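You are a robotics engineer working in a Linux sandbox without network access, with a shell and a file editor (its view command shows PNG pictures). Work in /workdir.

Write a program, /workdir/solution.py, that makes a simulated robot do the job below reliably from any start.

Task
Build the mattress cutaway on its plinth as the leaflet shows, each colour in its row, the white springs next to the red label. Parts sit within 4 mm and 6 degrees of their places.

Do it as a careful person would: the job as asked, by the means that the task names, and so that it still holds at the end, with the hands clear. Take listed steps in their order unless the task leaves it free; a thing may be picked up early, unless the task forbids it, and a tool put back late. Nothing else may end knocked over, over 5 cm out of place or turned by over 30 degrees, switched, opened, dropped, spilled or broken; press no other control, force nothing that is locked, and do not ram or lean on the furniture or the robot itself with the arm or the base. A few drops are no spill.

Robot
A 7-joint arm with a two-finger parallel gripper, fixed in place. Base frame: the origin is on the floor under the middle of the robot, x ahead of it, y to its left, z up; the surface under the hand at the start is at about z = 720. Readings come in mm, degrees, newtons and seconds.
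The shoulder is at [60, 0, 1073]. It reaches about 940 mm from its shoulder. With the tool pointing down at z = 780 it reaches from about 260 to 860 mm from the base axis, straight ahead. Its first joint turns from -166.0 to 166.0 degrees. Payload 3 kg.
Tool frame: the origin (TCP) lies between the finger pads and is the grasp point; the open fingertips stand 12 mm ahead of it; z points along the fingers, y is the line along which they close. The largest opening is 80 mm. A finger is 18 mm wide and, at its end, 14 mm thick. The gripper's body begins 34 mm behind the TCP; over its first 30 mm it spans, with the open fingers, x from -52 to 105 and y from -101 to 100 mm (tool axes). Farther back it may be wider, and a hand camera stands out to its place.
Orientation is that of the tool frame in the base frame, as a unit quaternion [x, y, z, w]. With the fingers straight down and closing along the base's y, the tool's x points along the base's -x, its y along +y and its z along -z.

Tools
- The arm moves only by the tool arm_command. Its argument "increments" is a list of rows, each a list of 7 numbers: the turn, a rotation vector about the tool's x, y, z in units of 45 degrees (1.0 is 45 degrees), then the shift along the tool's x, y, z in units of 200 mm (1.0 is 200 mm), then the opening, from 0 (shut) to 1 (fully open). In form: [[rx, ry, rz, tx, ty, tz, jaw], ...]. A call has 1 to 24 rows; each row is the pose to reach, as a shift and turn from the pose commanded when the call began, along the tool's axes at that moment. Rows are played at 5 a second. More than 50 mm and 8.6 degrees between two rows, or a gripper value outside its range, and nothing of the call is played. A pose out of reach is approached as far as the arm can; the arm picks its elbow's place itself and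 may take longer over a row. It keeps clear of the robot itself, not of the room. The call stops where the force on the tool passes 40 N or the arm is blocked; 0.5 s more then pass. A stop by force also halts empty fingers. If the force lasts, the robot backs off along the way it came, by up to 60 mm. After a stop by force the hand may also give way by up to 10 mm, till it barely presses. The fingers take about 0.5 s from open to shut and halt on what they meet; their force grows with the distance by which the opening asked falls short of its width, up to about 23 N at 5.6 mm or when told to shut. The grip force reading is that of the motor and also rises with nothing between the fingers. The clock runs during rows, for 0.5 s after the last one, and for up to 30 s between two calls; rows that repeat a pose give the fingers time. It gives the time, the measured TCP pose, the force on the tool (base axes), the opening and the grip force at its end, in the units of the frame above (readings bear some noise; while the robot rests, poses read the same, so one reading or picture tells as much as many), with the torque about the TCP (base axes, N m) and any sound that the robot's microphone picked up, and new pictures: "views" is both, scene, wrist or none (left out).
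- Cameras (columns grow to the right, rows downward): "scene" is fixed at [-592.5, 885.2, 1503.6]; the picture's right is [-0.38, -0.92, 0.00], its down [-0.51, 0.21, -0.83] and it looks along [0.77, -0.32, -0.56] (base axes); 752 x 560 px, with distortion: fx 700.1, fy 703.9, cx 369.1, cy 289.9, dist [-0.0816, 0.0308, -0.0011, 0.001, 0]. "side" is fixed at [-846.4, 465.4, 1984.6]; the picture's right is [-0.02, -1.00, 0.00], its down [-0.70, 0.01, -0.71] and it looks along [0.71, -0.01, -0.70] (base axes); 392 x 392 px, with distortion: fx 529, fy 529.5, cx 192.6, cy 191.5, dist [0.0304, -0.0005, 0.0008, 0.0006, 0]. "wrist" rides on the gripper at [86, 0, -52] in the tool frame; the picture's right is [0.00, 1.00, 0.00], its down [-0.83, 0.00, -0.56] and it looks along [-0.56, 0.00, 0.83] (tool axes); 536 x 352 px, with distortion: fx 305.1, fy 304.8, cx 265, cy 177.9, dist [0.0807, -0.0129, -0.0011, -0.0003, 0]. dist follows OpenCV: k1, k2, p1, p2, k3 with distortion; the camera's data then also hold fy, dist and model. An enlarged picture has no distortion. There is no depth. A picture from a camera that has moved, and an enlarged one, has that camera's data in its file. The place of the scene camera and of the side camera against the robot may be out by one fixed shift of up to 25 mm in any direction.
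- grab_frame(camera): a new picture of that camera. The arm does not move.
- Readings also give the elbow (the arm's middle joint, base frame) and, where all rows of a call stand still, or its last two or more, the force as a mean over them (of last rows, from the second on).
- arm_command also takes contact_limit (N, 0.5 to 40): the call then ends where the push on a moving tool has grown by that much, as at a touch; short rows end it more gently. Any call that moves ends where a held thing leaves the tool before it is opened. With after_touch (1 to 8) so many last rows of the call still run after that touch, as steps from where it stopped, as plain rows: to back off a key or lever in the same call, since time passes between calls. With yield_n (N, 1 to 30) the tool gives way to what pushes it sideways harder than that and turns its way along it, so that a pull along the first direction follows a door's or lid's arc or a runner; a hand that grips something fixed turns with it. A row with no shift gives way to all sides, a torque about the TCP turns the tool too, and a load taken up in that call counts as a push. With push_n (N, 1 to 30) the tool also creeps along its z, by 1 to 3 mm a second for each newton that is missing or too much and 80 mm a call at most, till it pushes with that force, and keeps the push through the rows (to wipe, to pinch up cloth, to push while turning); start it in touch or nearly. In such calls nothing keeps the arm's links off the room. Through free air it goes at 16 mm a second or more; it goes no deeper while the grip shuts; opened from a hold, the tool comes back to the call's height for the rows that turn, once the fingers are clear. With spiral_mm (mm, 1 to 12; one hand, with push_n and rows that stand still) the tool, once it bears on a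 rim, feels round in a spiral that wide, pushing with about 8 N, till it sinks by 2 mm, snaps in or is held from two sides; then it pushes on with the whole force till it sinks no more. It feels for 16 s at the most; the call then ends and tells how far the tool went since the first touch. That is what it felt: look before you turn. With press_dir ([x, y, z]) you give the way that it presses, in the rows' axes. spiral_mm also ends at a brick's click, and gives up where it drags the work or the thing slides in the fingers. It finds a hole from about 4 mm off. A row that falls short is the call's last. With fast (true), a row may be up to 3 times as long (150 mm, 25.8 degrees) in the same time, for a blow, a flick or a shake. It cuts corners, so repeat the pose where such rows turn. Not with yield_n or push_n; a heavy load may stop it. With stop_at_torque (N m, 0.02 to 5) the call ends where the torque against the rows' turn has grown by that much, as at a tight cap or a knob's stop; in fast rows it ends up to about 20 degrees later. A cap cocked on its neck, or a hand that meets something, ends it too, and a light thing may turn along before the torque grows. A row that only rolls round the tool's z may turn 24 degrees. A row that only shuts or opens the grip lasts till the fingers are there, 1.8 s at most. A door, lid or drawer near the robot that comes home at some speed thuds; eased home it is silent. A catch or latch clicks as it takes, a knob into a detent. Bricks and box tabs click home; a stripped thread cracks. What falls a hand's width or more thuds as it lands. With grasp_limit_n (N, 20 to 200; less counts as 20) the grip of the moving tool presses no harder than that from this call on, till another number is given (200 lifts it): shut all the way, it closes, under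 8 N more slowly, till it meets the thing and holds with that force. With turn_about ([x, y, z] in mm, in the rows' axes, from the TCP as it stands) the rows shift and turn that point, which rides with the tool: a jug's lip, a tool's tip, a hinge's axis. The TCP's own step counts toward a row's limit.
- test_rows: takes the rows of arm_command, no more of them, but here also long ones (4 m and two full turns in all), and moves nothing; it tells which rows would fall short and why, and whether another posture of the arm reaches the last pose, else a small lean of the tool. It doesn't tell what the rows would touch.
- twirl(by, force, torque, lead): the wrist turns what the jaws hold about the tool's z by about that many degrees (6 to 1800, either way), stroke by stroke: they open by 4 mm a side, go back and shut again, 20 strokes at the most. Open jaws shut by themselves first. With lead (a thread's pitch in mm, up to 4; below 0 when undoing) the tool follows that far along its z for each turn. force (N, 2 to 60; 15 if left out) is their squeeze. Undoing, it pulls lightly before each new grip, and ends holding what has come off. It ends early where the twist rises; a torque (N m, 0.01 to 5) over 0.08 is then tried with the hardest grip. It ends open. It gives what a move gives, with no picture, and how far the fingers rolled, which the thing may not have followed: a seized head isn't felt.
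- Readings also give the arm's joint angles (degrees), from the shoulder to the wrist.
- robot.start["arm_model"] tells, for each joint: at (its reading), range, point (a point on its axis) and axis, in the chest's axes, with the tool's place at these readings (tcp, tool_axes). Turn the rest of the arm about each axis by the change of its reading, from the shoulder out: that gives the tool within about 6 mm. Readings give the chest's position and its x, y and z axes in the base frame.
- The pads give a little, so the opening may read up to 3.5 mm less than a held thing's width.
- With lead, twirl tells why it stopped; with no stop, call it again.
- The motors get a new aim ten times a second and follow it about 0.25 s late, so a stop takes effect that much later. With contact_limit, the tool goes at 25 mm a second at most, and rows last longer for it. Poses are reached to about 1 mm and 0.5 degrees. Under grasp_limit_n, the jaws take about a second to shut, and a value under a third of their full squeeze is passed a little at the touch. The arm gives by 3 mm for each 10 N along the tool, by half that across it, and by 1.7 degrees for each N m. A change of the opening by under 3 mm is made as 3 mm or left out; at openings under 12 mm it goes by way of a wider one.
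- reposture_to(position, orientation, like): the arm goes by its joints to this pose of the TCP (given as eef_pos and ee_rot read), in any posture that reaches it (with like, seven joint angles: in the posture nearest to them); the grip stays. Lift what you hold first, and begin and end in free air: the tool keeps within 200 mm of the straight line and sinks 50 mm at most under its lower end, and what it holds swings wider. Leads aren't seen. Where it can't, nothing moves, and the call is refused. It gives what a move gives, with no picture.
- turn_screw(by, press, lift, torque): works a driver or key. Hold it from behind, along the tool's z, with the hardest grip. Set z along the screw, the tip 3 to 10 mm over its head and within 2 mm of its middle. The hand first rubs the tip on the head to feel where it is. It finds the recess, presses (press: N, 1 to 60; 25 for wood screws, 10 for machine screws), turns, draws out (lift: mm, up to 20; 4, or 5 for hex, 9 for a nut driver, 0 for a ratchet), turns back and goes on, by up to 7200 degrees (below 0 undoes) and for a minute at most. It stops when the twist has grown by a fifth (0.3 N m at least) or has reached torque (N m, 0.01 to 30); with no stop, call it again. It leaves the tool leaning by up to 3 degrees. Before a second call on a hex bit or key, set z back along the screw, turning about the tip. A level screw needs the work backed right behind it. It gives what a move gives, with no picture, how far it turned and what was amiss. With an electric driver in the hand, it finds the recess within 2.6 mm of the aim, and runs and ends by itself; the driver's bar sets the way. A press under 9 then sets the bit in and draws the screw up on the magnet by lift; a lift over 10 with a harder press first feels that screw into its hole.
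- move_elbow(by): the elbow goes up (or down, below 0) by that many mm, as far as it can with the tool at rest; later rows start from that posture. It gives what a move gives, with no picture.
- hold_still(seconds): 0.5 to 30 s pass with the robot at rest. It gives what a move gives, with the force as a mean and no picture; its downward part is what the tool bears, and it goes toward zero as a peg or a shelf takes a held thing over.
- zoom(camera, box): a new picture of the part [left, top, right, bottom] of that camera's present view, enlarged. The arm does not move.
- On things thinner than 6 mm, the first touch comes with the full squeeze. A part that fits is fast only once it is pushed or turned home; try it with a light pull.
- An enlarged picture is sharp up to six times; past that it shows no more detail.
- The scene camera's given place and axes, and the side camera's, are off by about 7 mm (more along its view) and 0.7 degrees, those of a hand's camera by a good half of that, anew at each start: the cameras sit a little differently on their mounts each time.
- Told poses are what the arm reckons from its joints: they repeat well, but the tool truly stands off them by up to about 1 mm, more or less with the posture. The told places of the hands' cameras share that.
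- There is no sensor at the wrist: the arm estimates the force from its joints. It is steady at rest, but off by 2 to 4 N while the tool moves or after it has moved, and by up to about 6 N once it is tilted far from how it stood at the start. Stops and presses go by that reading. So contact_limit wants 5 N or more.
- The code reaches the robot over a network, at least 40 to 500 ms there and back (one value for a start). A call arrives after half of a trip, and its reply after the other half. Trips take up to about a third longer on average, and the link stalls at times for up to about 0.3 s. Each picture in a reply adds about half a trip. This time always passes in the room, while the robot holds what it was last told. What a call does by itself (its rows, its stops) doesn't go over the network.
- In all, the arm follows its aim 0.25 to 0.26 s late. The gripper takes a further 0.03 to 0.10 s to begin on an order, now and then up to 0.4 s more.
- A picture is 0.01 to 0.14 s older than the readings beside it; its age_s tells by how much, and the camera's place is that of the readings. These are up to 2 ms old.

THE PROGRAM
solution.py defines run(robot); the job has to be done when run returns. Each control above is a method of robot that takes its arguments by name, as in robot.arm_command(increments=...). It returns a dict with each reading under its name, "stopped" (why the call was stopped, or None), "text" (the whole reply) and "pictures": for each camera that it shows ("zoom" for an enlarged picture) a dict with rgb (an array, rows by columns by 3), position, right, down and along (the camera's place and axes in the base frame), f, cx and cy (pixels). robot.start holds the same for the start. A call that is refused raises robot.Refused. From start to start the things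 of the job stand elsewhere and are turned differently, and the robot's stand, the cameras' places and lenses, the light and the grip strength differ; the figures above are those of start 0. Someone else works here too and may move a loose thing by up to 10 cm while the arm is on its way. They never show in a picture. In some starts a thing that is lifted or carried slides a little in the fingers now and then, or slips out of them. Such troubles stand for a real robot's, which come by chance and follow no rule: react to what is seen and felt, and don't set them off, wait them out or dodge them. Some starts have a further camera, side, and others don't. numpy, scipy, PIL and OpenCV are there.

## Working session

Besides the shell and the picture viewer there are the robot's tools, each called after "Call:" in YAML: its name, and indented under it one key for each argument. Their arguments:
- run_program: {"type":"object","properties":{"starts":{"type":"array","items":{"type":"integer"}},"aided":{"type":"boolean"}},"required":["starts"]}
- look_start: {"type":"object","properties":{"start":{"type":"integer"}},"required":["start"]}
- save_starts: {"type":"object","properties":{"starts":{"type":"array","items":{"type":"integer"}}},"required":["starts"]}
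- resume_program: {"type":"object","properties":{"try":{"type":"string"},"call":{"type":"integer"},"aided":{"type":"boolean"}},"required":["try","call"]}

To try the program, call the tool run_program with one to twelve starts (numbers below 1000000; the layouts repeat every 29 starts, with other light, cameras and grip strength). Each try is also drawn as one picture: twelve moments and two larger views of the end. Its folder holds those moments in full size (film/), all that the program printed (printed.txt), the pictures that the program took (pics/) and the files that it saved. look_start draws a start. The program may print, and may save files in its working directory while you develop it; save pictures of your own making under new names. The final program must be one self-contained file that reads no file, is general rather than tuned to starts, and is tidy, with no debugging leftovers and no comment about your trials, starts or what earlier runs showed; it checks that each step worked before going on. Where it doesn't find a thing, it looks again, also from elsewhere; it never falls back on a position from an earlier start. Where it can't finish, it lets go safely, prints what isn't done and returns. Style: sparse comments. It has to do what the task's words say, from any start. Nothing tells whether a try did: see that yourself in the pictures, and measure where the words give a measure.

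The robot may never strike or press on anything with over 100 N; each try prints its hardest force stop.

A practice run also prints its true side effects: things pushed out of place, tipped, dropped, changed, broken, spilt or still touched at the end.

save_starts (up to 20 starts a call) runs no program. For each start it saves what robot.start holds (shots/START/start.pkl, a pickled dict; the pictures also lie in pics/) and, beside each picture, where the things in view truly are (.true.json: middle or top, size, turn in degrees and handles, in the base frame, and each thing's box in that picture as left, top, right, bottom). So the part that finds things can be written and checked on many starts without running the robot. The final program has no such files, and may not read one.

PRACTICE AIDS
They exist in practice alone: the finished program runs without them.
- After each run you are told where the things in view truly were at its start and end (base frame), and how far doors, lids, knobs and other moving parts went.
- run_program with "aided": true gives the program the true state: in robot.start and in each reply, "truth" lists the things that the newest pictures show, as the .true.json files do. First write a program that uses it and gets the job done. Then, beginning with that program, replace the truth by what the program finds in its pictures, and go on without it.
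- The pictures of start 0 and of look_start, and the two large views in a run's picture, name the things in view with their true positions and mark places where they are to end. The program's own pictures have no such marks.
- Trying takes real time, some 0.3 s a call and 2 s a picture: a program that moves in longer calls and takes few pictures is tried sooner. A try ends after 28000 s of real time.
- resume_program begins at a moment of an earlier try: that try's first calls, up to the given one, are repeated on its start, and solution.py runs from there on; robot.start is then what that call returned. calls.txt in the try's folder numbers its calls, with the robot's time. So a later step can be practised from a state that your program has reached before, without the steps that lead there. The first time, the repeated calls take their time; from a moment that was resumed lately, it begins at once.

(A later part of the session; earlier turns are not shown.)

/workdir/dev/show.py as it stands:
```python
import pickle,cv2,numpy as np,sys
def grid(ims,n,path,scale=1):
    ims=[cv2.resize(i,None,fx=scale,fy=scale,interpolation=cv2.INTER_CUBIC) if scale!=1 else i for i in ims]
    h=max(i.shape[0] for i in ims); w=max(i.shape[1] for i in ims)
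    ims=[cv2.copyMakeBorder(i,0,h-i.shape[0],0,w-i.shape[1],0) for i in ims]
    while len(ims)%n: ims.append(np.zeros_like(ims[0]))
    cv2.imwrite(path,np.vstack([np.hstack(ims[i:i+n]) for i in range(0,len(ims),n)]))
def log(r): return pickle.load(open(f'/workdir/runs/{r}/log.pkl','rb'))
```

```bash
cd /workdir; cat src/d_arm.py src/e_plan.py
```

```text
# ---------------------------------------------------------------- the arm

EASY_SPIN = rad(45)


class Trouble(Exception):
    """A step went wrong; the job looks again and goes on from what it sees."""


class Stuck(Exception):
    """The job cannot be finished."""


def hand_pose(p, spin, outward=0.0, sideways=0.0):
    """Fingers down at p, spun out of the arm's own plane and leaning outward and sideways."""
    az = azimuth(p)
    lean = outward * unit(az) + sideways * unit(az + np.pi / 2)
    return Pose(p, turn([lean[1], -lean[0], 0]) @ turn(UP * (az + spin)) * [-1, 1, -1])


def stance(pose):
    """The spin and the two leans of a tool pose, as hand_pose takes them."""
    az, z = azimuth(pose.p), pose.R[:, 2]
    lean = unit(heading(z)) * np.arccos(np.clip(-z[2], -1, 1))
    spin = heading(-turn([-lean[1], lean[0], 0]) @ pose.R[:, 0]) - az
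    return np.array([EASY_SPIN + wrap(spin - EASY_SPIN), lean @ unit(az), lean @ unit(az + np.pi / 2)])


def stretch(pose):
    """Distance from the shoulder to the wrist joint."""
    flange = pose([0, 0, -207]) - SHOULDER
    along = flange @ pose.R[:, 2]
    return np.hypot(along, np.sqrt(flange @ flange - along ** 2) - 88)


def effort(pose):
    """What a pose costs the arm; infinite beyond its reach or the wrist's range."""
    reach, spin = stretch(pose), abs(deg(stance(pose)[0] - EASY_SPIN))
    if not 175 < reach < 708 or spin > 142:
        return np.inf
    return 1.5 * (spin / 100) ** 4 + max(reach - 685, 0) / 8 + (max(250 - reach, 0) / 22) ** 2


def kept_out(pose, least=220.0):
    """The pose, moved away from the robot as far as the folded arm needs."""
    for _ in range(4):
        pose = pose + unit(azimuth(pose.p)) * max(least - stretch(pose), 0)
    return pose


def leg(a, b, stride=45.0):
    """A straight move that starts and ends softly, with the wrist turning the way that its range allows."""
    first, last, least = stance(a), stance(b), min(stretch(a), stretch(b), 220) - 3

    def at(t):
        return kept_out(hand_pose(a.p + (b.p - a.p) * t, *(first + (last - first) * t)), least)

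    probes = [at(t) for t in np.linspace(0, 1, 9)]
    need = max(max(norm(u.p - v.p) / stride, angle_between(u.R, v.R) / rad(7.8)) for u, v in zip(probes, probes[1:]))
    n = int(4 * np.pi * need) + 2
    return [at(t) for t in (1 - np.cos(np.pi * np.arange(1, n + 1) / n)) / 2]


class Arm:
    def __init__(self, robot):
        self.robot, self.optics = robot, Optics()
        self.read(robot.start)
        self.aim, self.jaw = self.pose, self.width

    def read(self, reply):
        self.reply, self.width = reply, reply["width"]
        self.pose = Pose(reply["eef_pos"], Rotation.from_quat(reply["ee_rot"]).as_matrix())

    def play(self, poses, jaws=None, **options):
        """Runs through the poses; gives why the arm stopped short, if it did."""
        jaws = np.broadcast_to(self.jaw if jaws is None else jaws, len(poses))
        for i in range(0, len(poses), 24):
            rows = [np.r_[Rotation.from_matrix(self.aim.R.T @ p.R).as_rotvec() / rad(45), self.aim.local(p.p) / 200,
                          np.clip(jaw / 80, 0, 1)].tolist() for p, jaw in zip(poses[i:i + 24], jaws[i:])]
            self.read(self.robot.arm_command(increments=rows, **options))
            self.aim, self.jaw = poses[i + len(rows) - 1], jaws[i + len(rows) - 1]
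            stopped = self.reply["stopped"]
            if stopped or norm(self.aim.p - self.pose.p) > 9 or angle_between(self.aim.R, self.pose.R) > rad(4):
                self.aim = self.pose
                return stopped or "the arm fell short"
        return None

    def move(self, *corners, jaw=None, stride=45.0):
        poses = []
        for corner in corners:
            start = poses[-1] if poses else self.aim
            if norm(corner.p - start.p) > 0.01 or angle_between(corner.R, start.R) > 1e-4:
                poses += leg(start, corner, stride)
        stopped = self.play(poses or [self.aim], jaw)
        if stopped:
            raise Trouble(stopped)

    def set_jaw(self, jaw):
        self.play([self.aim], jaw)

    def settle(self, goal, tip=(0, 0, 0)):
        """Takes out most of what a point of the tool's frame stands beside its goal."""
        for _ in range(2):
            error = (goal(tip) - self.pose(tip)) * [1, 1, 0]
            if 0.6 < norm(error) < 8:
                self.move(self.aim + 0.65 * error)

    def feel(self, shift, stride=5.0):
        """Moves straight and slowly until the hand meets something; tells whether it did."""
        start, n = self.aim, int(norm(shift) / stride) + 1
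        stopped = self.play([start + shift * k / n for k in range(1, n + 1)], contact_limit=6.0)
        if stopped and "force" not in stopped:
            raise Trouble(stopped)
        if stopped and "row's line" in stopped:
            self.aim = start + shift * (shift @ (self.pose.p - start.p)) / (shift @ shift)
        return bool(stopped)

    def view(self):
        self.play([self.aim], views="wrist")
        return View(self.reply["pictures"]["wrist"], self.pose, self.width, self.optics)


# ---------------------------------------------------------------- planning

FAR = 20.0
SIGHT = rad(31)


def lattice(xs, ys, zs):
    return np.stack(np.meshgrid(xs, ys, zs), -1).reshape(-1, 3).astype(float)


BODY = np.vstack([
    lattice((-24, 0, 24), np.linspace(-102, 102, 15), [-34]),
    lattice((-30, 30), np.linspace(-102, 102, 11), [-68]),
    lattice((-34, 34), np.linspace(-102, 102, 9), [-104]),
    lattice((72, 89, 106), (-14, 0, 14), (-36, -54, -72)),
    lattice((-53, -36), (-20, 0, 20), (-42, -66, -90)),
    [unit(a) * r + UP * z for a in np.arange(20) * np.pi / 10 for r, z in ((85, -110), (85, -150), (60, -200), (60, -260))],
])


def fingers(opening):
    profile = np.array([(0, 12), (7, 12), (14.5, 12), (0, 4), (14.5, 4), (14.5, -5), (20, -13), (26, -22)])
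    return np.array([[x, s * (opening / 2 + y), z] for x in (-9, 0, 9) for s in (1, -1) for y, z in profile])


def twins(thing):
    """The poses in which a thing looks the same."""
    spins = np.arange(0, 360, 10 if thing.kind in SPRINGS else 180)
    return [thing.pose * level(0, 0, 0, rad(a)) for a in spins]


def tipped(thing, toward, angle):
    """The pose of a resting thing once it is tipped over its foot's edge."""
    extent = thing.half[0] if thing.kind in SPRINGS else np.abs(toward @ thing.pose.R) @ thing.half
    pivot = thing.pose.p + toward * extent - UP * thing.half[2]
    return Pose(pivot, turn(np.cross(UP, toward) * angle)) * (thing.pose + -pivot)


def crowding(room):
    return 30 / (1 + np.clip(room, 0, 12)) - 20 * np.minimum(room, 0)


class Grasp:
    """The tool's pose on a thing, and the thing's pose in the tool's frame once it is held."""

    def __init__(self, tool, hold, width, cost, finish=None):
        self.tool, self.hold, self.width, self.cost, self.finish = tool, hold, width, cost, finish
        self.opening, self.room = width, 0.0


class Planner:
    def __init__(self, scene):
        self.scene, self.shunned = scene, []

    def gaps(self, poses, points, things):
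        """For each pose, the least distance of these points of its frame from the things and the wall."""
        world = np.einsum("nij,mj->nmi", np.array([p.R for p in poses]), points) + np.array([p.p for p in poses])[:, None]
        gap = np.minimum(self.scene.from_wall(world) - 12, FAR)
        for thing in things:
            skin = thing.skin()
            near = ((world > skin.min(0) - 2 * FAR) & (world < skin.max(0) + 2 * FAR)).all(-1)
            gap[near] = np.minimum(gap[near], thing.distance(world[near]) - 8 * (thing.kind == "leaflet"))
        return np.minimum(gap, 2 * (world[..., 2] - TABLE)).min(1)

    def room(self, poses, opening, things):
        return np.minimum(self.gaps(poses, fingers(opening), things), self.gaps(poses, BODY, things) - 3)

    def strain(self, tool):
        near = [norm(tool.p - p.p) / 15 + angle_between(tool.R, p.R) / rad(25) for p in self.shunned]
        return effort(tool) + sum(8 * max(1 - d, 0) for d in near)

    def route(self, start, goal, opening, held=None):
        """Corners of the lowest clear way up from start and across to a pose above goal."""
        things, options = self.scene.others(), []
        load = np.zeros((0, 3)) if held is None else held.skin()[::3]
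        points = np.vstack([fingers(opening), BODY, load])
        inward = -self.scene.bench.R[:, 1]
        for rise in np.arange(0, 300, 15):
            z = goal.p[2] + rise
            a, b = kept_out(start.at_height(max(z, start.p[2]))), kept_out(goal.at_height(z))
            if norm((goal.p - start.p)[:2]) > 120 and min(a(points)[:, 2].min(), b(points)[:, 2].min()) < TABLE + 95:
                continue
            for bend, price in ((0, 0), (70, 45), (150, 75)):
                detour = [kept_out(p + inward * bend) for p in (a, b) if bend]
                first = [start + UP * 25] if norm((a.p - start.p)[:2]) > 5 and a.p[2] > start.p[2] + 25 else []
                options.append((rise + price, first + [a] + detour + [b]))
        best = -np.inf, None
        for _, corners in sorted(options, key=lambda o: o[0]):
            poses = corners[:1] + [p for u, v in zip(corners, corners[1:]) for p in leg(u, v, 30)]
            if max(stretch(p) for p in poses) > 714:
                continue
            away = np.array([min(norm(p.p - end.p) for end in (start, goal)) for p in poses])
            spare = (self.gaps(poses, points, things) - np.minimum(3 + away / 4, 14)).min()
            if spare >= 0:
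                return corners
            best = max(best, (spare, corners), key=lambda b: b[0])
        if best[0] < -8:
            raise Trouble("no clear way")
        return best[1]

    def vantage(self, point, distance, spin, things, slant=0.0):
        """A clear pose, spun about as given, from which the wrist camera looks at a point with this slant."""
        sight, options = np.array([-np.sin(SIGHT), 0, np.cos(SIGHT)]), []
        for change, tip, outward in lattice(np.arange(-150, 181, 30), (0, 15, 31), (0, 15, 30, -15)):
            R = hand_pose(point, spin + rad(change), rad(outward)).R @ turn([0, rad(tip), 0])
            price = 0.025 * abs(change) + 0.25 * abs(deg(np.arccos(min(-R[2] @ sight, 1)) - slant))
            for more in (0, 30, 70, 130):
                pose = Pose(point - R @ (CAMERA + sight * (distance + more)), R)
                if 210 < stretch(pose) < 705:
                    options.append((self.strain(pose) + price + more / 12, pose))
        options = sorted((o for o in options if np.isfinite(o[0])), key=lambda o: o[0])
        for i in range(0, len(options), 20):
            poses = [pose for _, pose in options[i:i + 20]]
            clear = np.flatnonzero(self.room(poses, 80, things) > 12)
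            if len(clear):
                return poses[clear[0]]
        raise Trouble("no place to look from")

    def holds(self, part):
        """Ways to close the fingers on a part, whatever stands round it."""
        depth, shifts, sides = 8.0, [0], [(0, 2 * part.half[1], 0)]
        if part.kind == "rail":
            depth, shifts = 10.0, [0, 25, -25, 50, -50]
        elif part.kind in STRIPS:
            depth, shifts = 2.0, [0, 20, -20, 40, -40, 65, -65]
        elif part.kind == "panel":
            depth, sides = -15.0, [(0, 6, 0), (np.pi / 2, 32, 8)]
        poses = twins(part)
        if part.kind != "panel":
            poses += twins(part.moved(part.pose * Pose(R=turn([np.pi, 0, 0]))))
        for twin in poses:
            for (spin, width, cost), pitch, shift in product(sides, (0, 10, -10, 20, -20, 30, -30, 40, -40, 47, -47), shifts):
                grip = level(0, 0, 0, spin) * Pose((shift, 0, part.half[2] - depth), turn([0, np.pi + rad(pitch), 0]))
                tool, hold, price = twin * grip, grip.inverse(), cost + 0.15 * abs(pitch) + 0.08 * abs(shift)
                if tool.R[2, 2] > -0.62 or abs(tool.R[2, 1]) > 0.4:
                    continue
                yield Grasp(tool, hold, width, price + 20 * abs(tool.R[2, 1]))
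                if part.kind == "rail" and twin.R[2, 2] > 0.99 and stretch(tool) > 690 and abs(pitch) <= 20:
                    toward = twin.R[:, 1] * np.sign(twin.R[:, 1] @ (SHOULDER - twin.p))
                    for roll in (10, 17, 24, 30, 36):
                        finish = tipped(part.moved(twin), toward, rad(roll)) * grip
                        span = (width + 24 * np.sin(rad(roll))) / np.cos(rad(roll))
                        yield Grasp(Pose(tool.p + toward * roll / 9, finish.R), hold, span, price + 4 + roll / 5, finish)

    def grasps(self, part, things):
        """The grasps that the arm reaches and that have room among the things, best first."""
        options = []
        for grasp in self.holds(part):
            grasp.cost += self.strain(grasp.tool)
            if np.isfinite(grasp.cost):
                options.append(grasp)
        for width in {g.width for g in options}:
            group = [g for g in options if g.width == width]
            for margin in (9, 6, 4, 2.5, 1.5):
                for g, room in zip(group, np.minimum(self.room([g.tool for g in group], width + 2 * margin, things), margin)):
                    if margin == 9 or room > g.room:
                        g.opening, g.room = width + 2 * margin, room
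        for g in options:
            if g.finish:
                g.room = min(g.room, self.room([g.finish], 2 * part.half[1], things)[0])
            g.cost += crowding(g.room)
        return sorted((g for g in options if g.room > -1), key=lambda g: g.cost)

    def setting(self, target, hold, opening, things):
        """The best tool pose for setting a held thing down, tipped where the fingers need the room, and its cost."""
        tips = [(unit(0), 0)]
        if target.kind in SPRINGS:
            tips += [(target.pose.R @ unit(rad(a)), tilt) for a in range(0, 360, 45) for tilt in (4, 8, 12)]
        elif target.kind in STRIPS:
            tips += [(target.pose.R[:, 1] * s, tilt) for s in (1, -1) for tilt in (14, 16, 18, 20, 23)]
        options, inverse = [], hold.inverse()
        for toward, tilt in tips:
            for twin in twins(target.moved(tipped(target, toward, rad(tilt)))):
                tool = twin * inverse
                cost = self.strain(tool) + tilt * (0.3 if target.kind in SPRINGS else 1.0)
                if np.isfinite(cost):
                    options.append((cost, tool))
        if not options:
            return None, np.inf
        costs, tools = zip(*options)
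        body = target.solids[0]
        room = self.room(tools, opening, things)
        if len(tips) > 1:
            room = np.minimum(room, self.gaps(tools, hold(body.points[body.points[:, 2] >= target.half[2]][::2]), things) + 1.5)
        costs = np.where(room > 0, costs + crowding(room), np.inf)
        return tools[costs.argmin()], costs.min()

    def free_places(self, part, things):
        """Upright poses for a part on clear bench within easy reach, best first."""
        scene = self.scene
        spots = scene.spots(TABLE + part.half[2], 14)
        radius = norm((spots - SHOULDER)[:, :2], axis=1)
        spots = spots[(radius > 320) & (radius < 760) & (scene.from_edge(spots) > 35)]
        options = []
        for yaw in rad([0] if part.kind in SPRINGS else np.arange(0, 180, 30)):
            foot = part.solids[0].points[::4] @ turn(UP * yaw).T * [1, 1, 0]
            rim = (spots * [1, 1, 0] + UP * (TABLE + 8))[:, None] + foot
            gap = np.min([t.distance(rim).min(1) for t in things] + [scene.from_wall(rim).min(1), scene.from_edge(rim).min(1) + 30], 0)
            costs = 300 / np.clip(gap, 1, 70) + norm((spots - part.pose.p)[:, :2], axis=1) / 150
            options += [(c, level(*p, yaw)) for c, p, g in zip(costs, spots, gap) if g > 8]
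        return [part.moved(pose) for _, pose in sorted(options, key=lambda o: o[0])]
```

```bash
cd /workdir; cat src/f_job.py; cat dev/wrap.py
```

```text
# ---------------------------------------------------------------- the job

# Each part's place in the plinth's frame, in the leaflet's order.
PLACES = (
    [("rail", level(x, 0, FLOOR + 42.5, np.pi / 2)) for x in (-96, 96)]
    + [(c, level(x, y, FLOOR + 42.5)) for c, y in zip(SPRINGS, (PITCH, 0, -PITCH)) for x in (-PITCH, PITCH, 0)]
    + [(c, level(0, y, DECK + 11)) for c, y in zip(STRIPS, (PITCH, 0, -PITCH))]
    + [("panel", level(0, PITCH / 2, DECK + 29.5))]
)
SQUEEZE = {"rail": 24, "panel": 32, **{c: 12 for c in SPRINGS + STRIPS}}


class Job:
    def __init__(self, robot):
        self.robot, self.arm, self.scene = robot, Arm(robot), Scene()
        self.plan = Planner(self.scene)
        self.span = bench_span(View(robot.start["pictures"]["scene"], self.arm.pose, self.arm.width, Optics()))
        self.held, self.grip_width = None, 0.0
        self.placed, self.tries, self.searches, self.mishap = {}, [0] * len(PLACES), 0, None

    def place(self, index):
        kind, pose = PLACES[index]
        return Thing(kind, self.scene.plinth.pose.at_height(0) * pose)

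    def stack(self, count=len(PLACES)):
        return [self.place(i) for i in range(count)]

    def loose(self):
        return [p for p in self.scene.parts if p not in self.placed.values()]

    # ------------------------------------------------------------ looking

    def go(self, goal, jaw=None):
        self.arm.move(*self.plan.route(self.arm.aim, goal, self.arm.width, self.held), goal, jaw=jaw)

    def look(self, point, distance, spin=None, slant=0.0):
        spin = stance(self.arm.aim)[0] if spin is None else spin
        self.go(self.plan.vantage(point, distance, spin, self.scene.others(), slant), None if self.held else 80)
        return self.arm.view()

    def look_round(self, point, distance):
        return [self.look(point, distance, rad(spin), SIGHT) for spin in (165, 45, -75)]

    def sweep(self, side=1):
        """Pictures of the whole bench from above."""
        arm, (low, high), views = self.arm, self.span, []
        stations = np.linspace(low + 0.1, high - 0.1, int((high - low) / rad(21)) + 2)
        if abs(azimuth(arm.aim.p) - high) < abs(azimuth(arm.aim.p) - low):
            stations = stations[::-1]
        arm.move(kept_out(arm.aim.at_height(max(arm.aim.p[2], 1020))))
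        for az in stations:
            arm.move(hand_pose(SHOULDER + 560 * unit(az) + 100 * UP, side * rad(90), 0, -side * rad(34)), jaw=80)
            views.append(arm.view())
        return views

    def survey(self):
        scene, views = self.scene, []
        for side in (1, -1):
            views += self.sweep(side)
            if side == 1:
                self.arm.optics.balance(views, within_reach(*self.span))
            if scene.find_bench(views) and scene.find_leaflet(views):
                spots = scene.spots(TABLE + 8, 8)
                spots = spots[(strength(views, "grey", spots + 14 * UP)[0] > 0.5) & (scene.from_edge(spots) > 50)]
                pose = scene.find_plinth(views, spots, [scene.leaflet])
                if pose is not None:
                    break
        else:
            raise Trouble("the bench, the leaflet or the plinth is not to be seen")
        scene.plinth = Thing("plinth", pose)
        scene.find_parts(views)
        close = [self.look(pose.p, distance, rad(spin), slant) for spin, far in ((170, 300), (80, 220), (-10, 300), (-90, 220))
                 for distance, slant in ((far, 0.0), (520 - far, SIGHT))]
        calibrate(scene.plinth, close + [v for v in views if v.shows(pose.p[None])[0]], scene.others(scene.plinth))
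        if not scene.face_label(close):
            raise Trouble("the red label is not to be seen")
        scene.parts = []
        scene.find_leaflet(views)
        scene.find_parts(views)

    def search(self, views):
        """Brings the scene up to date after something has fallen or gone."""
        scene = self.scene
        for index, part in list(self.placed.items()):
            if scene.in_sight(part, views) > 0.6 and fit(part, views, scene.others(part), (3, 2))[1] < 0.35:
                del self.placed[index]
        scene.follow(self.loose(), views)
        scene.find_fallen(views)

    def offset(self, index):
        """How far a placed part is from its place: its shift in the place's frame, and its turn."""
        pose = self.place(index).pose.inverse() * self.placed[index].pose
        return pose.p, 0.0 if PLACES[index][0] in SPRINGS else wrap(pose.yaw, np.pi)

    def sits(self, index):
        shift, twist = self.offset(index)
        allowed = 2.2 if index > 10 and self.tries[index] < 3 else 3.4
        return norm(shift) < allowed and abs(twist) < rad(allowed * 0.7)

    def inspect(self):
        """Measures the uppermost parts on the plinth; those that are off their places count as loose again."""
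        scene = self.scene
        top = max(p.pose.p[2] + p.half[2] for p in self.placed.values())
        centre = scene.plinth.pose.at_height(top).p
        views = [self.look(centre, 250)]
        parts = {i: p for i, p in self.placed.items() if scene.in_sight(p, views) > 0.5 and not self.covered(i)}
        doubtful = [i for i, p in parts.items() if scene.refit(p, views) <= SURE or not self.sits(i)]
        if doubtful:
            spin = stance(self.arm.aim)[0]
            views.append(self.look(centre, 250, spin + np.pi * (1 if spin < EASY_SPIN else -1)))
        for index in doubtful:
            if scene.refit(parts[index], views) <= SURE:
                scene.parts.remove(self.placed.pop(index))
                self.mishap = centre
            elif not self.sits(index) and not (parts[index].kind in STRIPS and self.nudge(index)):
                del self.placed[index]
            elif not self.sits(index):
                return self.inspect()

    def covered(self, index):
        return any(i > 10 for i in self.placed) if index <= 10 else index in (11, 12) and 14 in self.placed

    # ------------------------------------------------------------ handling

    def choose_grasp(self, part):
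        grasps = self.plan.grasps(part, self.scene.others(part))
        if not grasps:
            raise Trouble(f"no room to grasp the {part.kind} part")
        return grasps[0]

    def pick(self, part):
        arm, scene = self.arm, self.scene
        centre, size = part.pose.p, 150 + part.half[0]
        views = [self.look(centre, size + 20 * (part.half[2] > 20), stance(self.choose_grasp(part).tool)[0])]
        if part not in scene.follow(self.loose(), views):
            if part in scene.parts:
                scene.parts.remove(part)
            self.mishap = centre
            raise Trouble(f"the {part.kind} part is no longer where it was")
        grasp = self.choose_grasp(part)
        rise = part.skin()[:, 2].max() + 10 - grasp.tool(fingers(grasp.opening))[:, 2].min()
        self.go(grasp.tool + UP * rise, grasp.opening)
        arm.settle(grasp.tool)
        if arm.feel(-UP * rise) and arm.pose.p[2] > grasp.tool.p[2] + 3:
            self.plan.shunned.append(grasp.tool)
            raise Trouble("the fingers met something on the way down")
        width, hold = grasp.width, grasp.hold
        if grasp.finish:
            width, steps = 2 * part.half[1], np.linspace(0, 1, 13)[1:]
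            arm.play([arm.aim + (grasp.finish.p - grasp.tool.p) * t + UP * 3 * np.sin(np.pi * t) for t in steps],
                     grasp.width + 6 + (width - grasp.width - 6) * steps)
        else:
            hold = hold + (grasp.tool.p - arm.pose.p) @ arm.pose.R * [1, 0, 1]
        arm.set_jaw(max(width - SQUEEZE[part.kind], 0))
        if not max(arm.jaw + 0.25, width / 3) < arm.width < width + 3 or arm.reply["finger_force"] < 1.5:
            arm.set_jaw(grasp.opening)
            self.plan.shunned.append(grasp.tool)
            raise Trouble(f"the fingers did not close on the {part.kind} part")
        scene.parts.remove(part)
        self.held, self.grip_width, self.origin = part.moved(hold), width, part.moved(grasp.tool * grasp.hold)

    def release_opening(self):
        return self.grip_width + (7 if self.held.kind in SPRINGS else 12)

    def setting(self, target, things=()):
        return self.plan.setting(target, self.held.pose, self.release_opening(), self.scene.others() + list(things))

    def put(self, target):
        arm, held = self.arm, self.held
        tool, cost = self.setting(target)
        if not np.isfinite(cost):
            raise Trouble(f"no room to set the {held.kind} part down")
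        self.go(tool + UP * (95 if held.half[2] > 20 else 35))
        self.over = arm.view()
        self.seat(tool, target)
        arm.set_jaw(self.release_opening())
        self.scene.parts.append(target)
        self.held = None
        arm.move(arm.aim + UP * 40, stride=12)

    def seat(self, tool, target):
        """Lowers the held part until it stands, feeling round where its foot lands on a rim."""
        arm, foot = self.arm, self.held.pose(-UP * self.held.half[2])
        in_tray = abs(target.pose.p[2] - target.half[2] - FLOOR) < 1
        self.gap, self.tool = [], tool * self.held.pose
        arm.settle(tool, foot)
        arm.feel(UP * (tool.p[2] + (14 if in_tray else 8) - arm.pose.p[2]))
        for shift in ((0, 0), (2, 0), (-2, 0), (0, 1.7), (0, -1.7), (0, 0)):
            goal = tool + target.pose.R[:, :2] @ shift
            if self.gap:
                arm.move(arm.aim + UP * (tool.p[2] + 14 - arm.pose.p[2]))
            arm.settle(goal, foot)
            arm.feel(UP * (tool.p[2] - 0.5 - arm.pose.p[2]), 1.6)
            self.gap.append(round(arm.pose.p[2] - tool.p[2], 1))
            if arm.pose.p[2] - tool.p[2] < 3 or not in_tray:
                break

    def set_aside(self):
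        """Stands the held part on clear bench, where it can be taken again with the fingers straight down."""
        stack = self.stack()
        spots = self.plan.free_places(self.held.moved(self.arm.pose * self.held.pose), self.scene.others() + stack)
        for target in spots[:400:4]:
            if self.setting(target, stack)[1] < 15:
                return self.put(target)
        self.put(self.origin)

    def nudge(self, index):
        """Pushes a strip to its place with the sides of the fingers; tells whether there was room to."""
        arm, part, target = self.arm, self.placed[index], self.place(index)
        shift, twist = self.offset(index)
        axis = int(abs(shift[1]) + 47 * abs(twist) > abs(shift[0]))
        side, opening = np.sign(shift[axis]) * target.pose.R[:, axis], (8, 80)[axis]
        beyond = (part.skin() @ side).max() - target.pose.p @ side - target.half[axis]
        self.tries[index] += 1
        for way in sorted((side, -side), key=lambda x: effort(Pose(target.pose.p, np.c_[x, np.cross(x, UP), -UP]))):
            end = Pose(target.pose.p + side * (target.half[axis] + 8.5) + UP * 12, np.c_[way, np.cross(way, UP), -UP])
            start = end + side * (beyond + 5)
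            if self.tries[index] < 7 and np.isfinite(effort(start)) and self.plan.room([start], opening, self.scene.others())[0] > 2:
                self.go(start + UP * 25, opening)
                arm.settle(start)
                if not arm.feel(-UP * 25):
                    arm.settle(start)
                    arm.feel(end.p - start.p, 2.0)
                    arm.move(arm.aim + side * 4, stride=4)
                arm.move(arm.aim + UP * 30, stride=15)
                part.pose = part.pose + -side * abs(shift[axis])
                return True
        return False

    # ------------------------------------------------------------ the order of work

    def hemmed_in(self, index):
        """A strip that the hand could not get at once this place is filled."""
        fixed = [self.scene.plinth, self.scene.leaflet] + self.stack(index + 1)
        for part in self.loose():
            if part.kind in STRIPS and index <= 10 and self.scene.plinth.distance(part.skin()).min() < 110:
                if not any(g.room > 3 for g in self.plan.grasps(part, fixed)) and self.plan.grasps(part, self.scene.others(part)):
                    return part
        return None

    def next_part(self, index):
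        """The part to pick next: one that is in the way, or else the easiest of the kind that is due."""
        plinth, kind = self.scene.plinth, PLACES[index][0]
        astray = [p for p in self.loose() if (np.abs(plinth.pose.local(p.pose.p)[:2]) < plinth.half[:2]).all()]
        if astray:
            return max(astray, key=lambda p: p.pose.p[2])
        costs = {p: min([g.cost for g in self.plan.grasps(p, self.scene.others(p))] + [np.inf]) for p in self.loose() if p.kind == kind}
        return self.hemmed_in(index) or min(costs, key=costs.get, default=None)

    def advance(self, index):
        part = self.next_part(index)
        if part is None:
            self.searches += 1
            if self.searches > 6:
                raise Stuck(f"a {PLACES[index][0]} part is not to be found")
            return self.search(self.sweep((-1) ** (self.searches + 1)))
        self.pick(part)
        target = self.place(index)
        steep = part.kind in SPRINGS and self.held.pose.R[2, 2] > -np.cos(rad(25))
        if part.kind != target.kind or steep or self.setting(target)[1] > 45:
            return self.set_aside()
        self.put(target)
        self.placed[index] = target
        self.tries[index] += 1
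        self.inspect()

    def recover(self):
        """Gets the hand clear after a step went wrong, and notes where a lost part has to be looked for."""
        arm = self.arm
        if self.held and ("left the tool" in (arm.reply["stopped"] or "") or arm.reply["finger_force"] < 1 or arm.width < self.grip_width / 3):
            self.held, self.mishap = None, arm.pose.at_height(TABLE + 40).p
        arm.play(leg(arm.aim, kept_out(arm.aim + UP * 40), 15))

    def build(self):
        self.survey()
        for _ in range(60):
            todo = [i for i in range(len(PLACES)) if i not in self.placed]
            if not todo:
                break
            try:
                if self.held:
                    self.set_aside()
                elif self.mishap is not None:
                    point, self.mishap = self.mishap, None
                    self.search(self.look_round(point, 300))
                else:
                    self.advance(todo[0])
            except Trouble as trouble:
                print("Looking again:", trouble)
                self.recover()


def run(robot):
    Job(robot).build()


# ---- dev recorder
import pickle as _pk, time as _tm, traceback as _tb
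np.set_printoptions(precision=1, suppress=True, linewidth=200)
_LOG, _OUT = [], []
def _say(*a):
    _OUT.append(' '.join(str(x) for x in a))
def _strip(r):
    r = dict(r); r['pictures'] = {k: {a: b for a, b in v.items() if a != 'rgb'} for k, v in r.get('pictures', {}).items()}
    return r
class _Rec:
    def __init__(s, r):
        s._r = r; s.start = r.start; s.Refused = r.Refused; s.truth = r.start.get('truth'); s.t = 0; _LOG.append(('start', {}, _strip(r.start)))
    def __getattr__(s, n):
        def call(**k):
            r = getattr(s._r, n)(**k); _LOG.append((n, k, _strip(r))); s.t = r.get('time_s', s.t)
            if r.get('pictures'): s.truth = r.get('truth')
            if r.get('stopped') and 'as was asked' not in r['stopped']: _say('  STOP call', len(_LOG) - 1, r['stopped'])
            if 'ound' in r.get('text', '') or 'thud' in r.get('text', ''): _say('  SOUND call', len(_LOG) - 1, [l for l in r['text'].split('\n') if 'ound' in l or 'thud' in l])
            return r
        return call
_NAME = dict(rail='rail', panel='panel', plinth='plinth', green='spring', blue='spring', white='spring', teal='strip', cream='strip', pink='strip')
def _true(job, kind, p):
    L = [t for t in job.robot.truth or [] if _NAME[kind] in t['name']]
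    if not L: return None
    t = min(L, key=lambda t: norm(np.array(t['centre'][:2]) - p[:2]))
    return np.array([*t['centre'][:2], np.mean(t['foot_top_z'])]) - UP * 11 * (kind == 'panel'), rad(t['yaw'] + 90 * (kind == 'rail')), t['tilt']
def _off(pose, frame, kind, t):
    if t is None: return '?'
    return '%s y%.1f t%d' % ((t[0] - pose.p) @ frame.R, 0 if kind in SPRINGS else deg(wrap(t[1] - pose.yaw, np.pi)), t[2])
def _hook(cls, name, after, before=None):
    f = getattr(cls, name)
    def g(self, *a, **k):
        pre = before(self, *a, **k) if before else None
        r = f(self, *a, **k); after(self, pre, r, *a, **k); return r
    setattr(cls, name, g)
def _surveyed(j, pre, r):
    s = j.scene; pl = s.plinth.pose
    j.true_plinth = _true(j, 'plinth', pl.p)
    _say('survey c%d' % len(_LOG), 'parts', len(s.parts), 'mount', j.arm.optics.mount * [1, 1, 1, 57, 57, 57, 100], 'plinth', _off(pl, pl, 'plinth', j.true_plinth), 'bench', s.bench_half)
def _picked(j, pre, r, part, *a, **k):
    _say('pick c%d t%d' % (len(_LOG) - 1, j.robot.t), part.kind, 'err', _off(part.pose, part.pose, part.kind, _true(j, part.kind, part.pose.p)), 'w', j.arm.width, j.arm.reply['finger_force'], 'st', np.round(deg(stance(j.arm.pose))), 'str %d' % stretch(j.arm.pose))
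def _seat(j, tool, target):
    h = j.arm.pose * j.held.pose; t = _true(j, target.kind, h.p); pl = j.scene.plinth.pose
    j.slide = '?' if t is None else '%s t%d' % (np.round((t[0] - h.p) @ j.arm.pose.R), t[2] - round(deg(np.arccos(min(1, h.R[2, 2])))))
def _seated(j, pre, r, tool, target):
    _say('  put c%d' % (len(_LOG) - 1), target.kind, 'aside' if target.pose.p[2] < 775 else '', 'inhand', j.slide, 'gap', [float(g) for g in j.gap], 'tip', np.round(deg(j.tool.R[:, 2] @ j.scene.plinth.pose.R)[:2]))
def _report(j, i):
    pl = j.scene.plinth.pose; want = j.place(i).pose; kind = PLACES[i][0]; t = _true(j, kind, want.p); tp = j.true_plinth = _true(j, 'plinth', pl.p) or j.true_plinth
    if tp is None: return '?'
    return _off(level(*tp[0][:2], pl.p[2], pl.yaw + wrap(tp[1] - pl.yaw, np.pi)) * pl.inverse() * want, pl, kind, t)
def _inspected(j, pre, r):
    i = max(pre); lost = [k for k in pre if k not in j.placed]
    _say('    insp c%d' % (len(_LOG) - 1), i, 'seen', (j.placed[i].pose.p - j.place(i).pose.p)[:2] @ j.scene.plinth.pose.R[:2, :2] if i in j.placed else '-', 'TRUE', _report(j, i), ('UNPLACED %s' % lost) if lost else '')
def _nudged(j, pre, r, i): _say('    NUDGE c%d' % (len(_LOG) - 1), i, pre, r)
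def _searched(j, pre, r, views): _say('  SEARCH c%d' % (len(_LOG) - 1), 'lacks', [k for k in STOCK if j.scene.lacks(k)], 'new', [(p.kind, np.round(p.pose.p), round(deg(np.arccos(min(1, abs(p.pose.R[2, 2]))))), _off(p.pose, Pose(), p.kind, _true(j, p.kind, p.pose.p))) for p in j.scene.parts if p not in pre])
_hook(Job, 'survey', _surveyed); _hook(Job, 'pick', _picked); _hook(Job, 'seat', _seated, _seat); _hook(Job, 'inspect', _inspected, lambda j: list(j.placed))
_hook(Job, 'nudge', _nudged, lambda j, i: (j.offset(i)[0][:2], round(deg(j.offset(i)[1]), 1), _report(j, i))); _hook(Job, 'search', _searched, lambda j, v: list(j.scene.parts))
_init = Trouble.__init__
def _trouble(self, *a):
    _say('  TROUBLE c%d' % (len(_LOG) - 1), *a); _init(self, *a)
Trouble.__init__ = _trouble
_run = run
def run(robot):
    rec, t0 = _Rec(robot), _tm.process_time()
    try:
        _run(rec)
    except Exception:
        _say(_tb.format_exc()); print(_tb.format_exc()[-120:])
    finally:
        if type(robot).__name__ != 'Replay':
            if rec.truth is not None:
                for cam in robot.start['pictures']: rec.grab_frame(camera=cam)
            _pk.dump(_LOG, open('rec.pkl', 'wb')); open('dev.txt', 'w').write('\n'.join(_OUT) + '\n')
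        print('calls', len(_LOG), 'robot s %d' % rec.t, 'cpu %d' % (_tm.process_time() - t0))
```

```bash
cd /workdir; for s in 1 13 32; do echo "== $s"; uniq -f2 runs/014_start$s/dev.txt | cut -c1-200 | tail -32; done; cat dev/rp.py dev/core.py dev/rec.py
```

```text
== 1
    insp c76 2 seen [1.3 0.4] TRUE [0.6 0.4 0. ] y0.0 t0 
  STOP call 82 stopped in row 1: the held thing left the tool; the commanded pose is now the measured one
  TROUBLE c83 the fingers did not close on the teal part
  STOP call 89 stopped in row 1: the held thing left the tool; the commanded pose is now the measured one
  TROUBLE c90 the fingers did not close on the teal part
  STOP call 96 stopped in row 1: the held thing left the tool; the commanded pose is now the measured one
  TROUBLE c97 the fingers did not close on the teal part
pick c103 t244 green err [ 0.5 -0.2  0. ] y0.0 t0 w 45.4 32.4 st [40. -0.  0.] str 609
  put c109 green  inhand [-1.  0. -0.] t0 gap [0.3] tip [0. 0.]
    insp c113 3 seen [ 0.  -0.7] TRUE [ 0.4 -0.6  0. ] y0.0 t0 
pick c118 t277 green err [-0.6 -0.2  0. ] y0.0 t0 w 45.1 32.1 st [50. -0. -0.] str 452
  put c123 green  inhand [-0.  0. -0.] t0 gap [-0.1] tip [0. 0.]
    insp c127 4 seen [ 0.7 -0.6] TRUE [ 1.1 -0.9  0. ] y0.0 t0 
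pick c132 t309 blue err [ 0.2 -0.6  0. ] y0.0 t0 w 45.4 31.8 st [39. -0.  0.] str 473
  put c138 blue  inhand [ 0.  0. -0.] t0 gap [0.1] tip [ 8. -8.]
    insp c142 5 seen [-0.6  0.6] TRUE [-0. -1.  0.] y0.0 t0 
pick c147 t341 blue err [ 0.2 -0.3  0. ] y0.0 t0 w 45.4 31.6 st [69.  0.  0.] str 358
  put c153 blue  inhand [ 0. -0.  0.] t0 gap [-0.2] tip [-8. -8.]
    insp c157 6 seen [-0.7 -0.6] TRUE [ 0.5 -1.2  0. ] y0.0 t0 
pick c163 t378 blue err [-0.9 -0.   0. ] y0.0 t0 w 45.4 31.7 st [38. 16. 12.] str 683
  put c167 blue  inhand [-0.  1. -1.] t0 gap [-0.5] tip [ 8. -8.]
    insp c171 7 seen [-0.  -1.4] TRUE [ 0.5 -2.2  0. ] y0.0 t0 
pick c178 t414 white err [-0.5 -0.2  0. ] y0.0 t0 w 45.4 31.7 st [41.  0.  0.] str 528
  put c185 white  inhand [ 0.  1. -0.] t0 gap [-0.3] tip [ 8. -8.]
    insp c189 8 seen [-0.7  2.2] TRUE [0.4 1.2 0. ] y0.0 t0 
pick c194 t449 white err [-0.3 -0.6  0. ] y0.0 t0 w 45.4 31.8 st [42. -0.  0.] str 566
  put c199 white  inhand [-1. -0.  0.] t0 gap [-0.2] tip [-8. -8.]
    insp c203 9 seen [0.7 0.1] TRUE [ 2.3 -0.6  0. ] y0.0 t0 
pick c209 t483 white err [-0.4 -0.4  0. ] y0.0 t0 w 45.4 31.6 st [25.  0. -0.] str 590
  put c215 white  inhand [ 1. -0.  0.] t0 gap [-0.2] tip [-0. -4.]
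    insp c219 10 seen [-0.1  0.7] TRUE [ 0.8 -1.4  0. ] y0.0 t0 
  TROUBLE c219 no room to grasp the teal part
== 13
pick c126 t266 green err [-1.1 -1.2  0. ] y0.0 t0 w 45.6 30.3 st [19.  0.  0.] str 357
  put c130 green  inhand [ 1.  1. -0.] t0 gap [0.2] tip [0. 0.]
    insp c134 4 seen [-0.5  0. ] TRUE [-0.1  0.9  0. ] y0.0 t0 
pick c140 t298 blue err [-0.9 -0.5  0. ] y0.0 t0 w 45.4 29.8 st [45.  0.  0.] str 319
  put c147 blue  inhand [ 1.  0. -0.] t1 gap [-0.1] tip [ 8. -8.]
    insp c151 5 seen [-0.6 -0.1] TRUE [0.5 0.2 0. ] y0.0 t0 
pick c157 t340 blue err [-1.3 -0.9  0. ] y0.0 t0 w 45.6 30.0 st [58. -0. -0.] str 657
  put c164 blue  inhand [-0.  1.  0.] t0 gap [-0.4] tip [-8. -8.]
    insp c168 6 seen [0.9 0.8] TRUE [2.  1.8 0. ] y0.0 t0 
pick c174 t375 blue err [-0.9  0.   0. ] y0.0 t0 w 45.4 29.4 st [20.  0.  0.] str 399
  put c180 blue  inhand [-0.  1.  0.] t0 gap [-0.6] tip [ 0. -4.]
    insp c184 7 seen [-0.6  0.1] TRUE [0.6 0.8 0. ] y0.0 t0 
pick c189 t409 white err [-0.9 -1.8  0. ] y0.0 t0 w 45.6 29.5 st [44.  0.  0.] str 425
  put c196 white  inhand [2. 1. 0.] t0 gap [0.0] tip [ 6. -6.]
    insp c200 8 seen [0.2 3.1] TRUE [1.4 2.3 0. ] y0.0 t0 
pick c207 t450 white err [-1.6 -0.7  0. ] y0.0 t0 w 45.6 30.3 st [43.  0. -0.] str 418
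  put c215 white  inhand [-1.  1. -1.] t0 gap [-0.4] tip [-8. -8.]
    insp c219 9 seen [-0.8  1.9] TRUE [1.  2.8 0. ] y0.0 t0 
pick c226 t488 white err [-1.9 -0.6  0. ] y0.0 t0 w 45.2 29.8 st [49.  0.  0.] str 500
  put c233 white  inhand [ 1.  0. -0.] t0 gap [0.4] tip [ 4. -0.]
    insp c237 10 seen [-0.   2.1] TRUE [1.8 1.6 0. ] y0.0 t0 
pick c245 t530 teal err [-0.3  0.8  0. ] y0.4 t0 w 41.2 3.5 st [133.   0.  -0.] str 398
  put c251 teal  inhand [1. 1. 3.] t0 gap [0.8] tip [0. 0.]
    insp c255 11 seen [-0.9  0.4] TRUE [-0.9  1.5  0. ] y1.0 t0 
pick c263 t565 cream err [0.6 1.4 0. ] y-0.4 t0 w 40.6 2.5 st [125.   0.   0.] str 517
  put c268 cream  inhand [1. 1. 0.] t1 gap [-0.1] tip [  0. -16.]
    insp c272 12 seen [0.2 0.9] TRUE [0.6 0.8 0. ] y1.0 t0 
pick c279 t598 pink err [0.2 0.4 0. ] y0.1 t0 w 40.8 2.2 st [128.   0.   0.] str 443
  put c284 pink  inhand [1. 1. 1.] t1 gap [-0.8] tip [  0. -18.]
    NUDGE c291 13 (array([0.5, 2.4]), np.float64(-0.2), '[1.8 1.6 0. ] y0.0 t0') False
    insp c291 13 seen - TRUE [1.8 1.6 0. ] y0.0 t0 UNPLACED [13]
  TROUBLE c291 no room to grasp the pink part
== 32
    insp c93 3 seen [-0.6 -1.7] TRUE [ 0.2 -1.7  0. ] y0.0 t0 
pick c99 t234 green err [0.7 0.4 0. ] y0.0 t0 w 45.3 30.0 st [-11.  10.  -2.] str 676
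  put c103 green  inhand [-0.  0.  0.] t0 gap [-0.1] tip [-0.  0.]
    insp c107 4 seen [ 0.4 -0.8] TRUE [ 0.9 -0.8  0. ] y0.0 t0 
pick c115 t270 blue err [0.2 0.2 0. ] y0.0 t0 w 45.3 29.8 st [48. -0. -0.] str 471
  put c120 blue  inhand [-1.  0. -1.] t0 gap [0.1] tip [ 8. -8.]
    insp c124 5 seen [ 0.2 -2. ] TRUE [-0.7 -1.7  0. ] y0.0 t0 
pick c131 t306 blue err [0.9 0.4 0. ] y0.0 t0 w 45.3 29.8 st [79.  0.  0.] str 577
  put c139 blue  inhand [-1. -1.  1.] t0 gap [0.2] tip [-8. -8.]
    insp c143 6 seen [-0.7 -1.7] TRUE [-0.4 -2.3  0. ] y0.0 t0 
pick c149 t344 blue err [0.2 0.2 0. ] y0.0 t0 w 45.3 30.2 st [72.  0. -0.] str 655
  put c153 blue  inhand [-1. -0.  1.] t0 gap [0.4] tip [-3. -3.]
    insp c157 7 seen [-0.1 -0.4] TRUE [-0.5 -0.9  0. ] y0.0 t0 
pick c163 t377 white err [-0.   0.7  0. ] y0.0 t0 w 45.3 29.7 st [46.  0. -0.] str 639
  put c168 white  inhand [-1.  0.  0.] t0 gap [-0.1] tip [ 6. -6.]
    insp c172 8 seen [-0.7  0.6] TRUE [-1.5  1.3  0. ] y0.0 t0 
pick c178 t415 white err [-0.1  0.5  0. ] y0.0 t0 w 45.6 30.0 st [44. -0. -0.] str 617
  put c182 white  inhand [-0. -0. -0.] t0 gap [-0.1] tip [-6. -6.]
    insp c186 9 seen [0.7 1. ] TRUE [-0.3  0.2  0. ] y0.0 t0 
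pick c192 t448 white err [ 0.6 -0.5  0. ] y0.0 t0 w 45.3 30.3 st [40. -0. -0.] str 629
  put c197 white  inhand [0. 0. 0.] t0 gap [0.5] tip [-0. -4.]
    insp c201 10 seen [ 0.2 -0.3] TRUE [-0.5 -0.6  0. ] y0.0 t0 
pick c207 t481 teal err [ 0.7 -0.4  0. ] y-0.1 t0 w 40.8 2.2 st [94. -0. -0.] str 205
  put c214 teal  inhand [-1. -0.  1.] t0 gap [1.2] tip [0. 0.]
    insp c218 11 seen [ 1.3 -0.6] TRUE [1.4 0.1 0. ] y0.0 t0 
pick c223 t512 cream err [ 0.4 -0.5  0. ] y0.1 t0 w 40.8 3.0 st [103.  -0.  -0.] str 378
  put c229 cream  inhand [-1.  0.  1.] t0 gap [-1.0] tip [  0. -16.]
    insp c233 12 seen [ 0.3 -0.5] TRUE [-0. -0.  0.] y0.0 t0 
pick c238 t540 pink err [-0.  -0.2  0. ] y-0.2 t0 w 40.8 2.6 st [86.  0. -0.] str 272
  put c242 pink  inhand [-2. -0. -0.] t0 gap [-0.3] tip [ -0. -18.]
    insp c246 13 seen [ 0.9 -0.2] TRUE [ 0.4 -1.1  0. ] y0.0 t0 
  TROUBLE c246 no room to grasp the panel part
from core import *
from rec import load
class End(BaseException): pass
class Replay:
    class Refused(Exception): pass
    def __init__(s,run,upto=None):
        s.dir,s.L=load(run); s.i=0; s.num=dict(zip([i for i,x in enumerate(s.L) if x[2]['pictures']],sorted({int(f.split('/')[-1].split('_')[0]) for f in glob.glob(s.dir+'/pics/*.png')}))); s.upto=upto or len(s.L)-1; s.start=s.reply(0); s.warned=False
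    def reply(s,i):
        r=dict(s.L[i][2]); r['pictures']={k:dict(v,rgb=cv2.imread(f'{s.dir}/pics/{s.num[i]:03d}_{k}.png')[...,::-1].copy()) for k,v in r['pictures'].items()}; return r
    def arm_command(s,**k): return s.next('arm_command',k)
    def move_elbow(s,**k): return s.next('move_elbow',k)
    def next(s,n,k):
        s.i+=1
        if s.i>s.upto: raise End
        if not s.warned and (n!=s.L[s.i][0] or len(k.get('increments',[]))!=len(s.L[s.i][1].get('increments',[]))): print('diverged at',s.i); s.warned=True
        return s.reply(s.i)
    def view(s,i,optics):
        r=s.reply(i); return View(r['pictures']['wrist'],Pose(r['eef_pos'],Rotation.from_quat(r['ee_rot']).as_matrix()),r['width'],optics)
    def pics(s): return [i for i,(n,k,r) in enumerate(s.L) if i and 'wrist' in r['pictures']]
def upto(run,n):
    R=Replay(run,n); j=Job(R)
    try: j.build()
    except End: pass
    return R,j
def truth_of(R,i,kind,p):
    nm=dict(green='spring',blue='spring',white='spring',teal='strip',cream='strip',pink='strip').get(kind,kind)
    t=min([t for t in R.L[i][2]['truth'] if nm in t['name']],key=lambda t:norm(np.array(t['centre'][:2])-p[:2])); return t
def marks(v,thing,others,k=3,reach=3):
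    im=draw(v,[thing],k); e=Edges(v,thing,others,reach)
    for u in e.pixels: cv2.circle(im,tuple(np.round((u+.5)*k-.5).astype(int)),1,(0,255,0),-1)
    return im
import sys,glob,json,pickle,time; sys.path.insert(0,'/workdir/dev')
for f in sorted(glob.glob('/workdir/src/[a-y]_*.py')): exec(compile(open(f).read(),f,'exec'))
from show import grid as sheet, log
np.set_printoptions(precision=2,suppress=True,linewidth=200)
KINDS=['plinth']+['white']*3+['blue']*3+['green']*3+['rail']*2+['pink','cream','teal','panel']
def true_things(T):
    out=[]
    for k,t in zip(KINDS,T):
        out.append(Thing(k,level(*t['centre'][:2],t['foot_top_z'][0]+SHAPES[k][0].half[2],rad(t['yaw']+(90 if k=='rail' else 0)))))
    return out
def full(s):
    for c in('side','scene'):
        try: T=json.load(open(f'/workdir/shots/{s}/pics/000_{c}.true.json'))['things']
        except FileNotFoundError: continue
        if len(T)==16: return true_things(T)
def mkview(d,o): return View(d,Pose(*d['tool']),d['width'],o)
def draw(v,things,k=2,edges=True):
    im=cv2.resize(v.picture['rgb'][...,::-1],None,fx=k,fy=k,interpolation=cv2.INTER_CUBIC).copy()
    for t in things:
        for s in t.solids:
            P=t.pose(s.outline(t.pose.local(v.camera().p))[0])
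            if not len(P): continue
            ok=v.shows(P,[o for o in things if o is not t])
            for u in v.project(P[ok]): cv2.circle(im,tuple(np.round((u+.5)*k-.5).astype(int)),1,(0,0,255) if s.colour else (255,0,255),-1)
    return im
import pickle,sys,glob,numpy as np
def load(r):
    d=glob.glob(f'/workdir/runs/{r}*')[0]; return d,pickle.load(open(d+'/rec.pkl','rb'))
if __name__=='__main__':
    d,L=load(sys.argv[1])
    for i in range(int(sys.argv[2]),min(len(L),int(sys.argv[3])+1)):
        n,k,r=L[i]; print(i,len(k.get('increments',[])),{a:b for a,b in k.items() if a!='increments'} or '',r.get('time_s'),r.get('eef_pos'),'F',r.get('ft_force'),'w',r.get('width'),r.get('finger_force'),'q',np.round(r.get('joint angles',[])).astype(int).tolist(),(r.get('stopped') or '')[:70])
```

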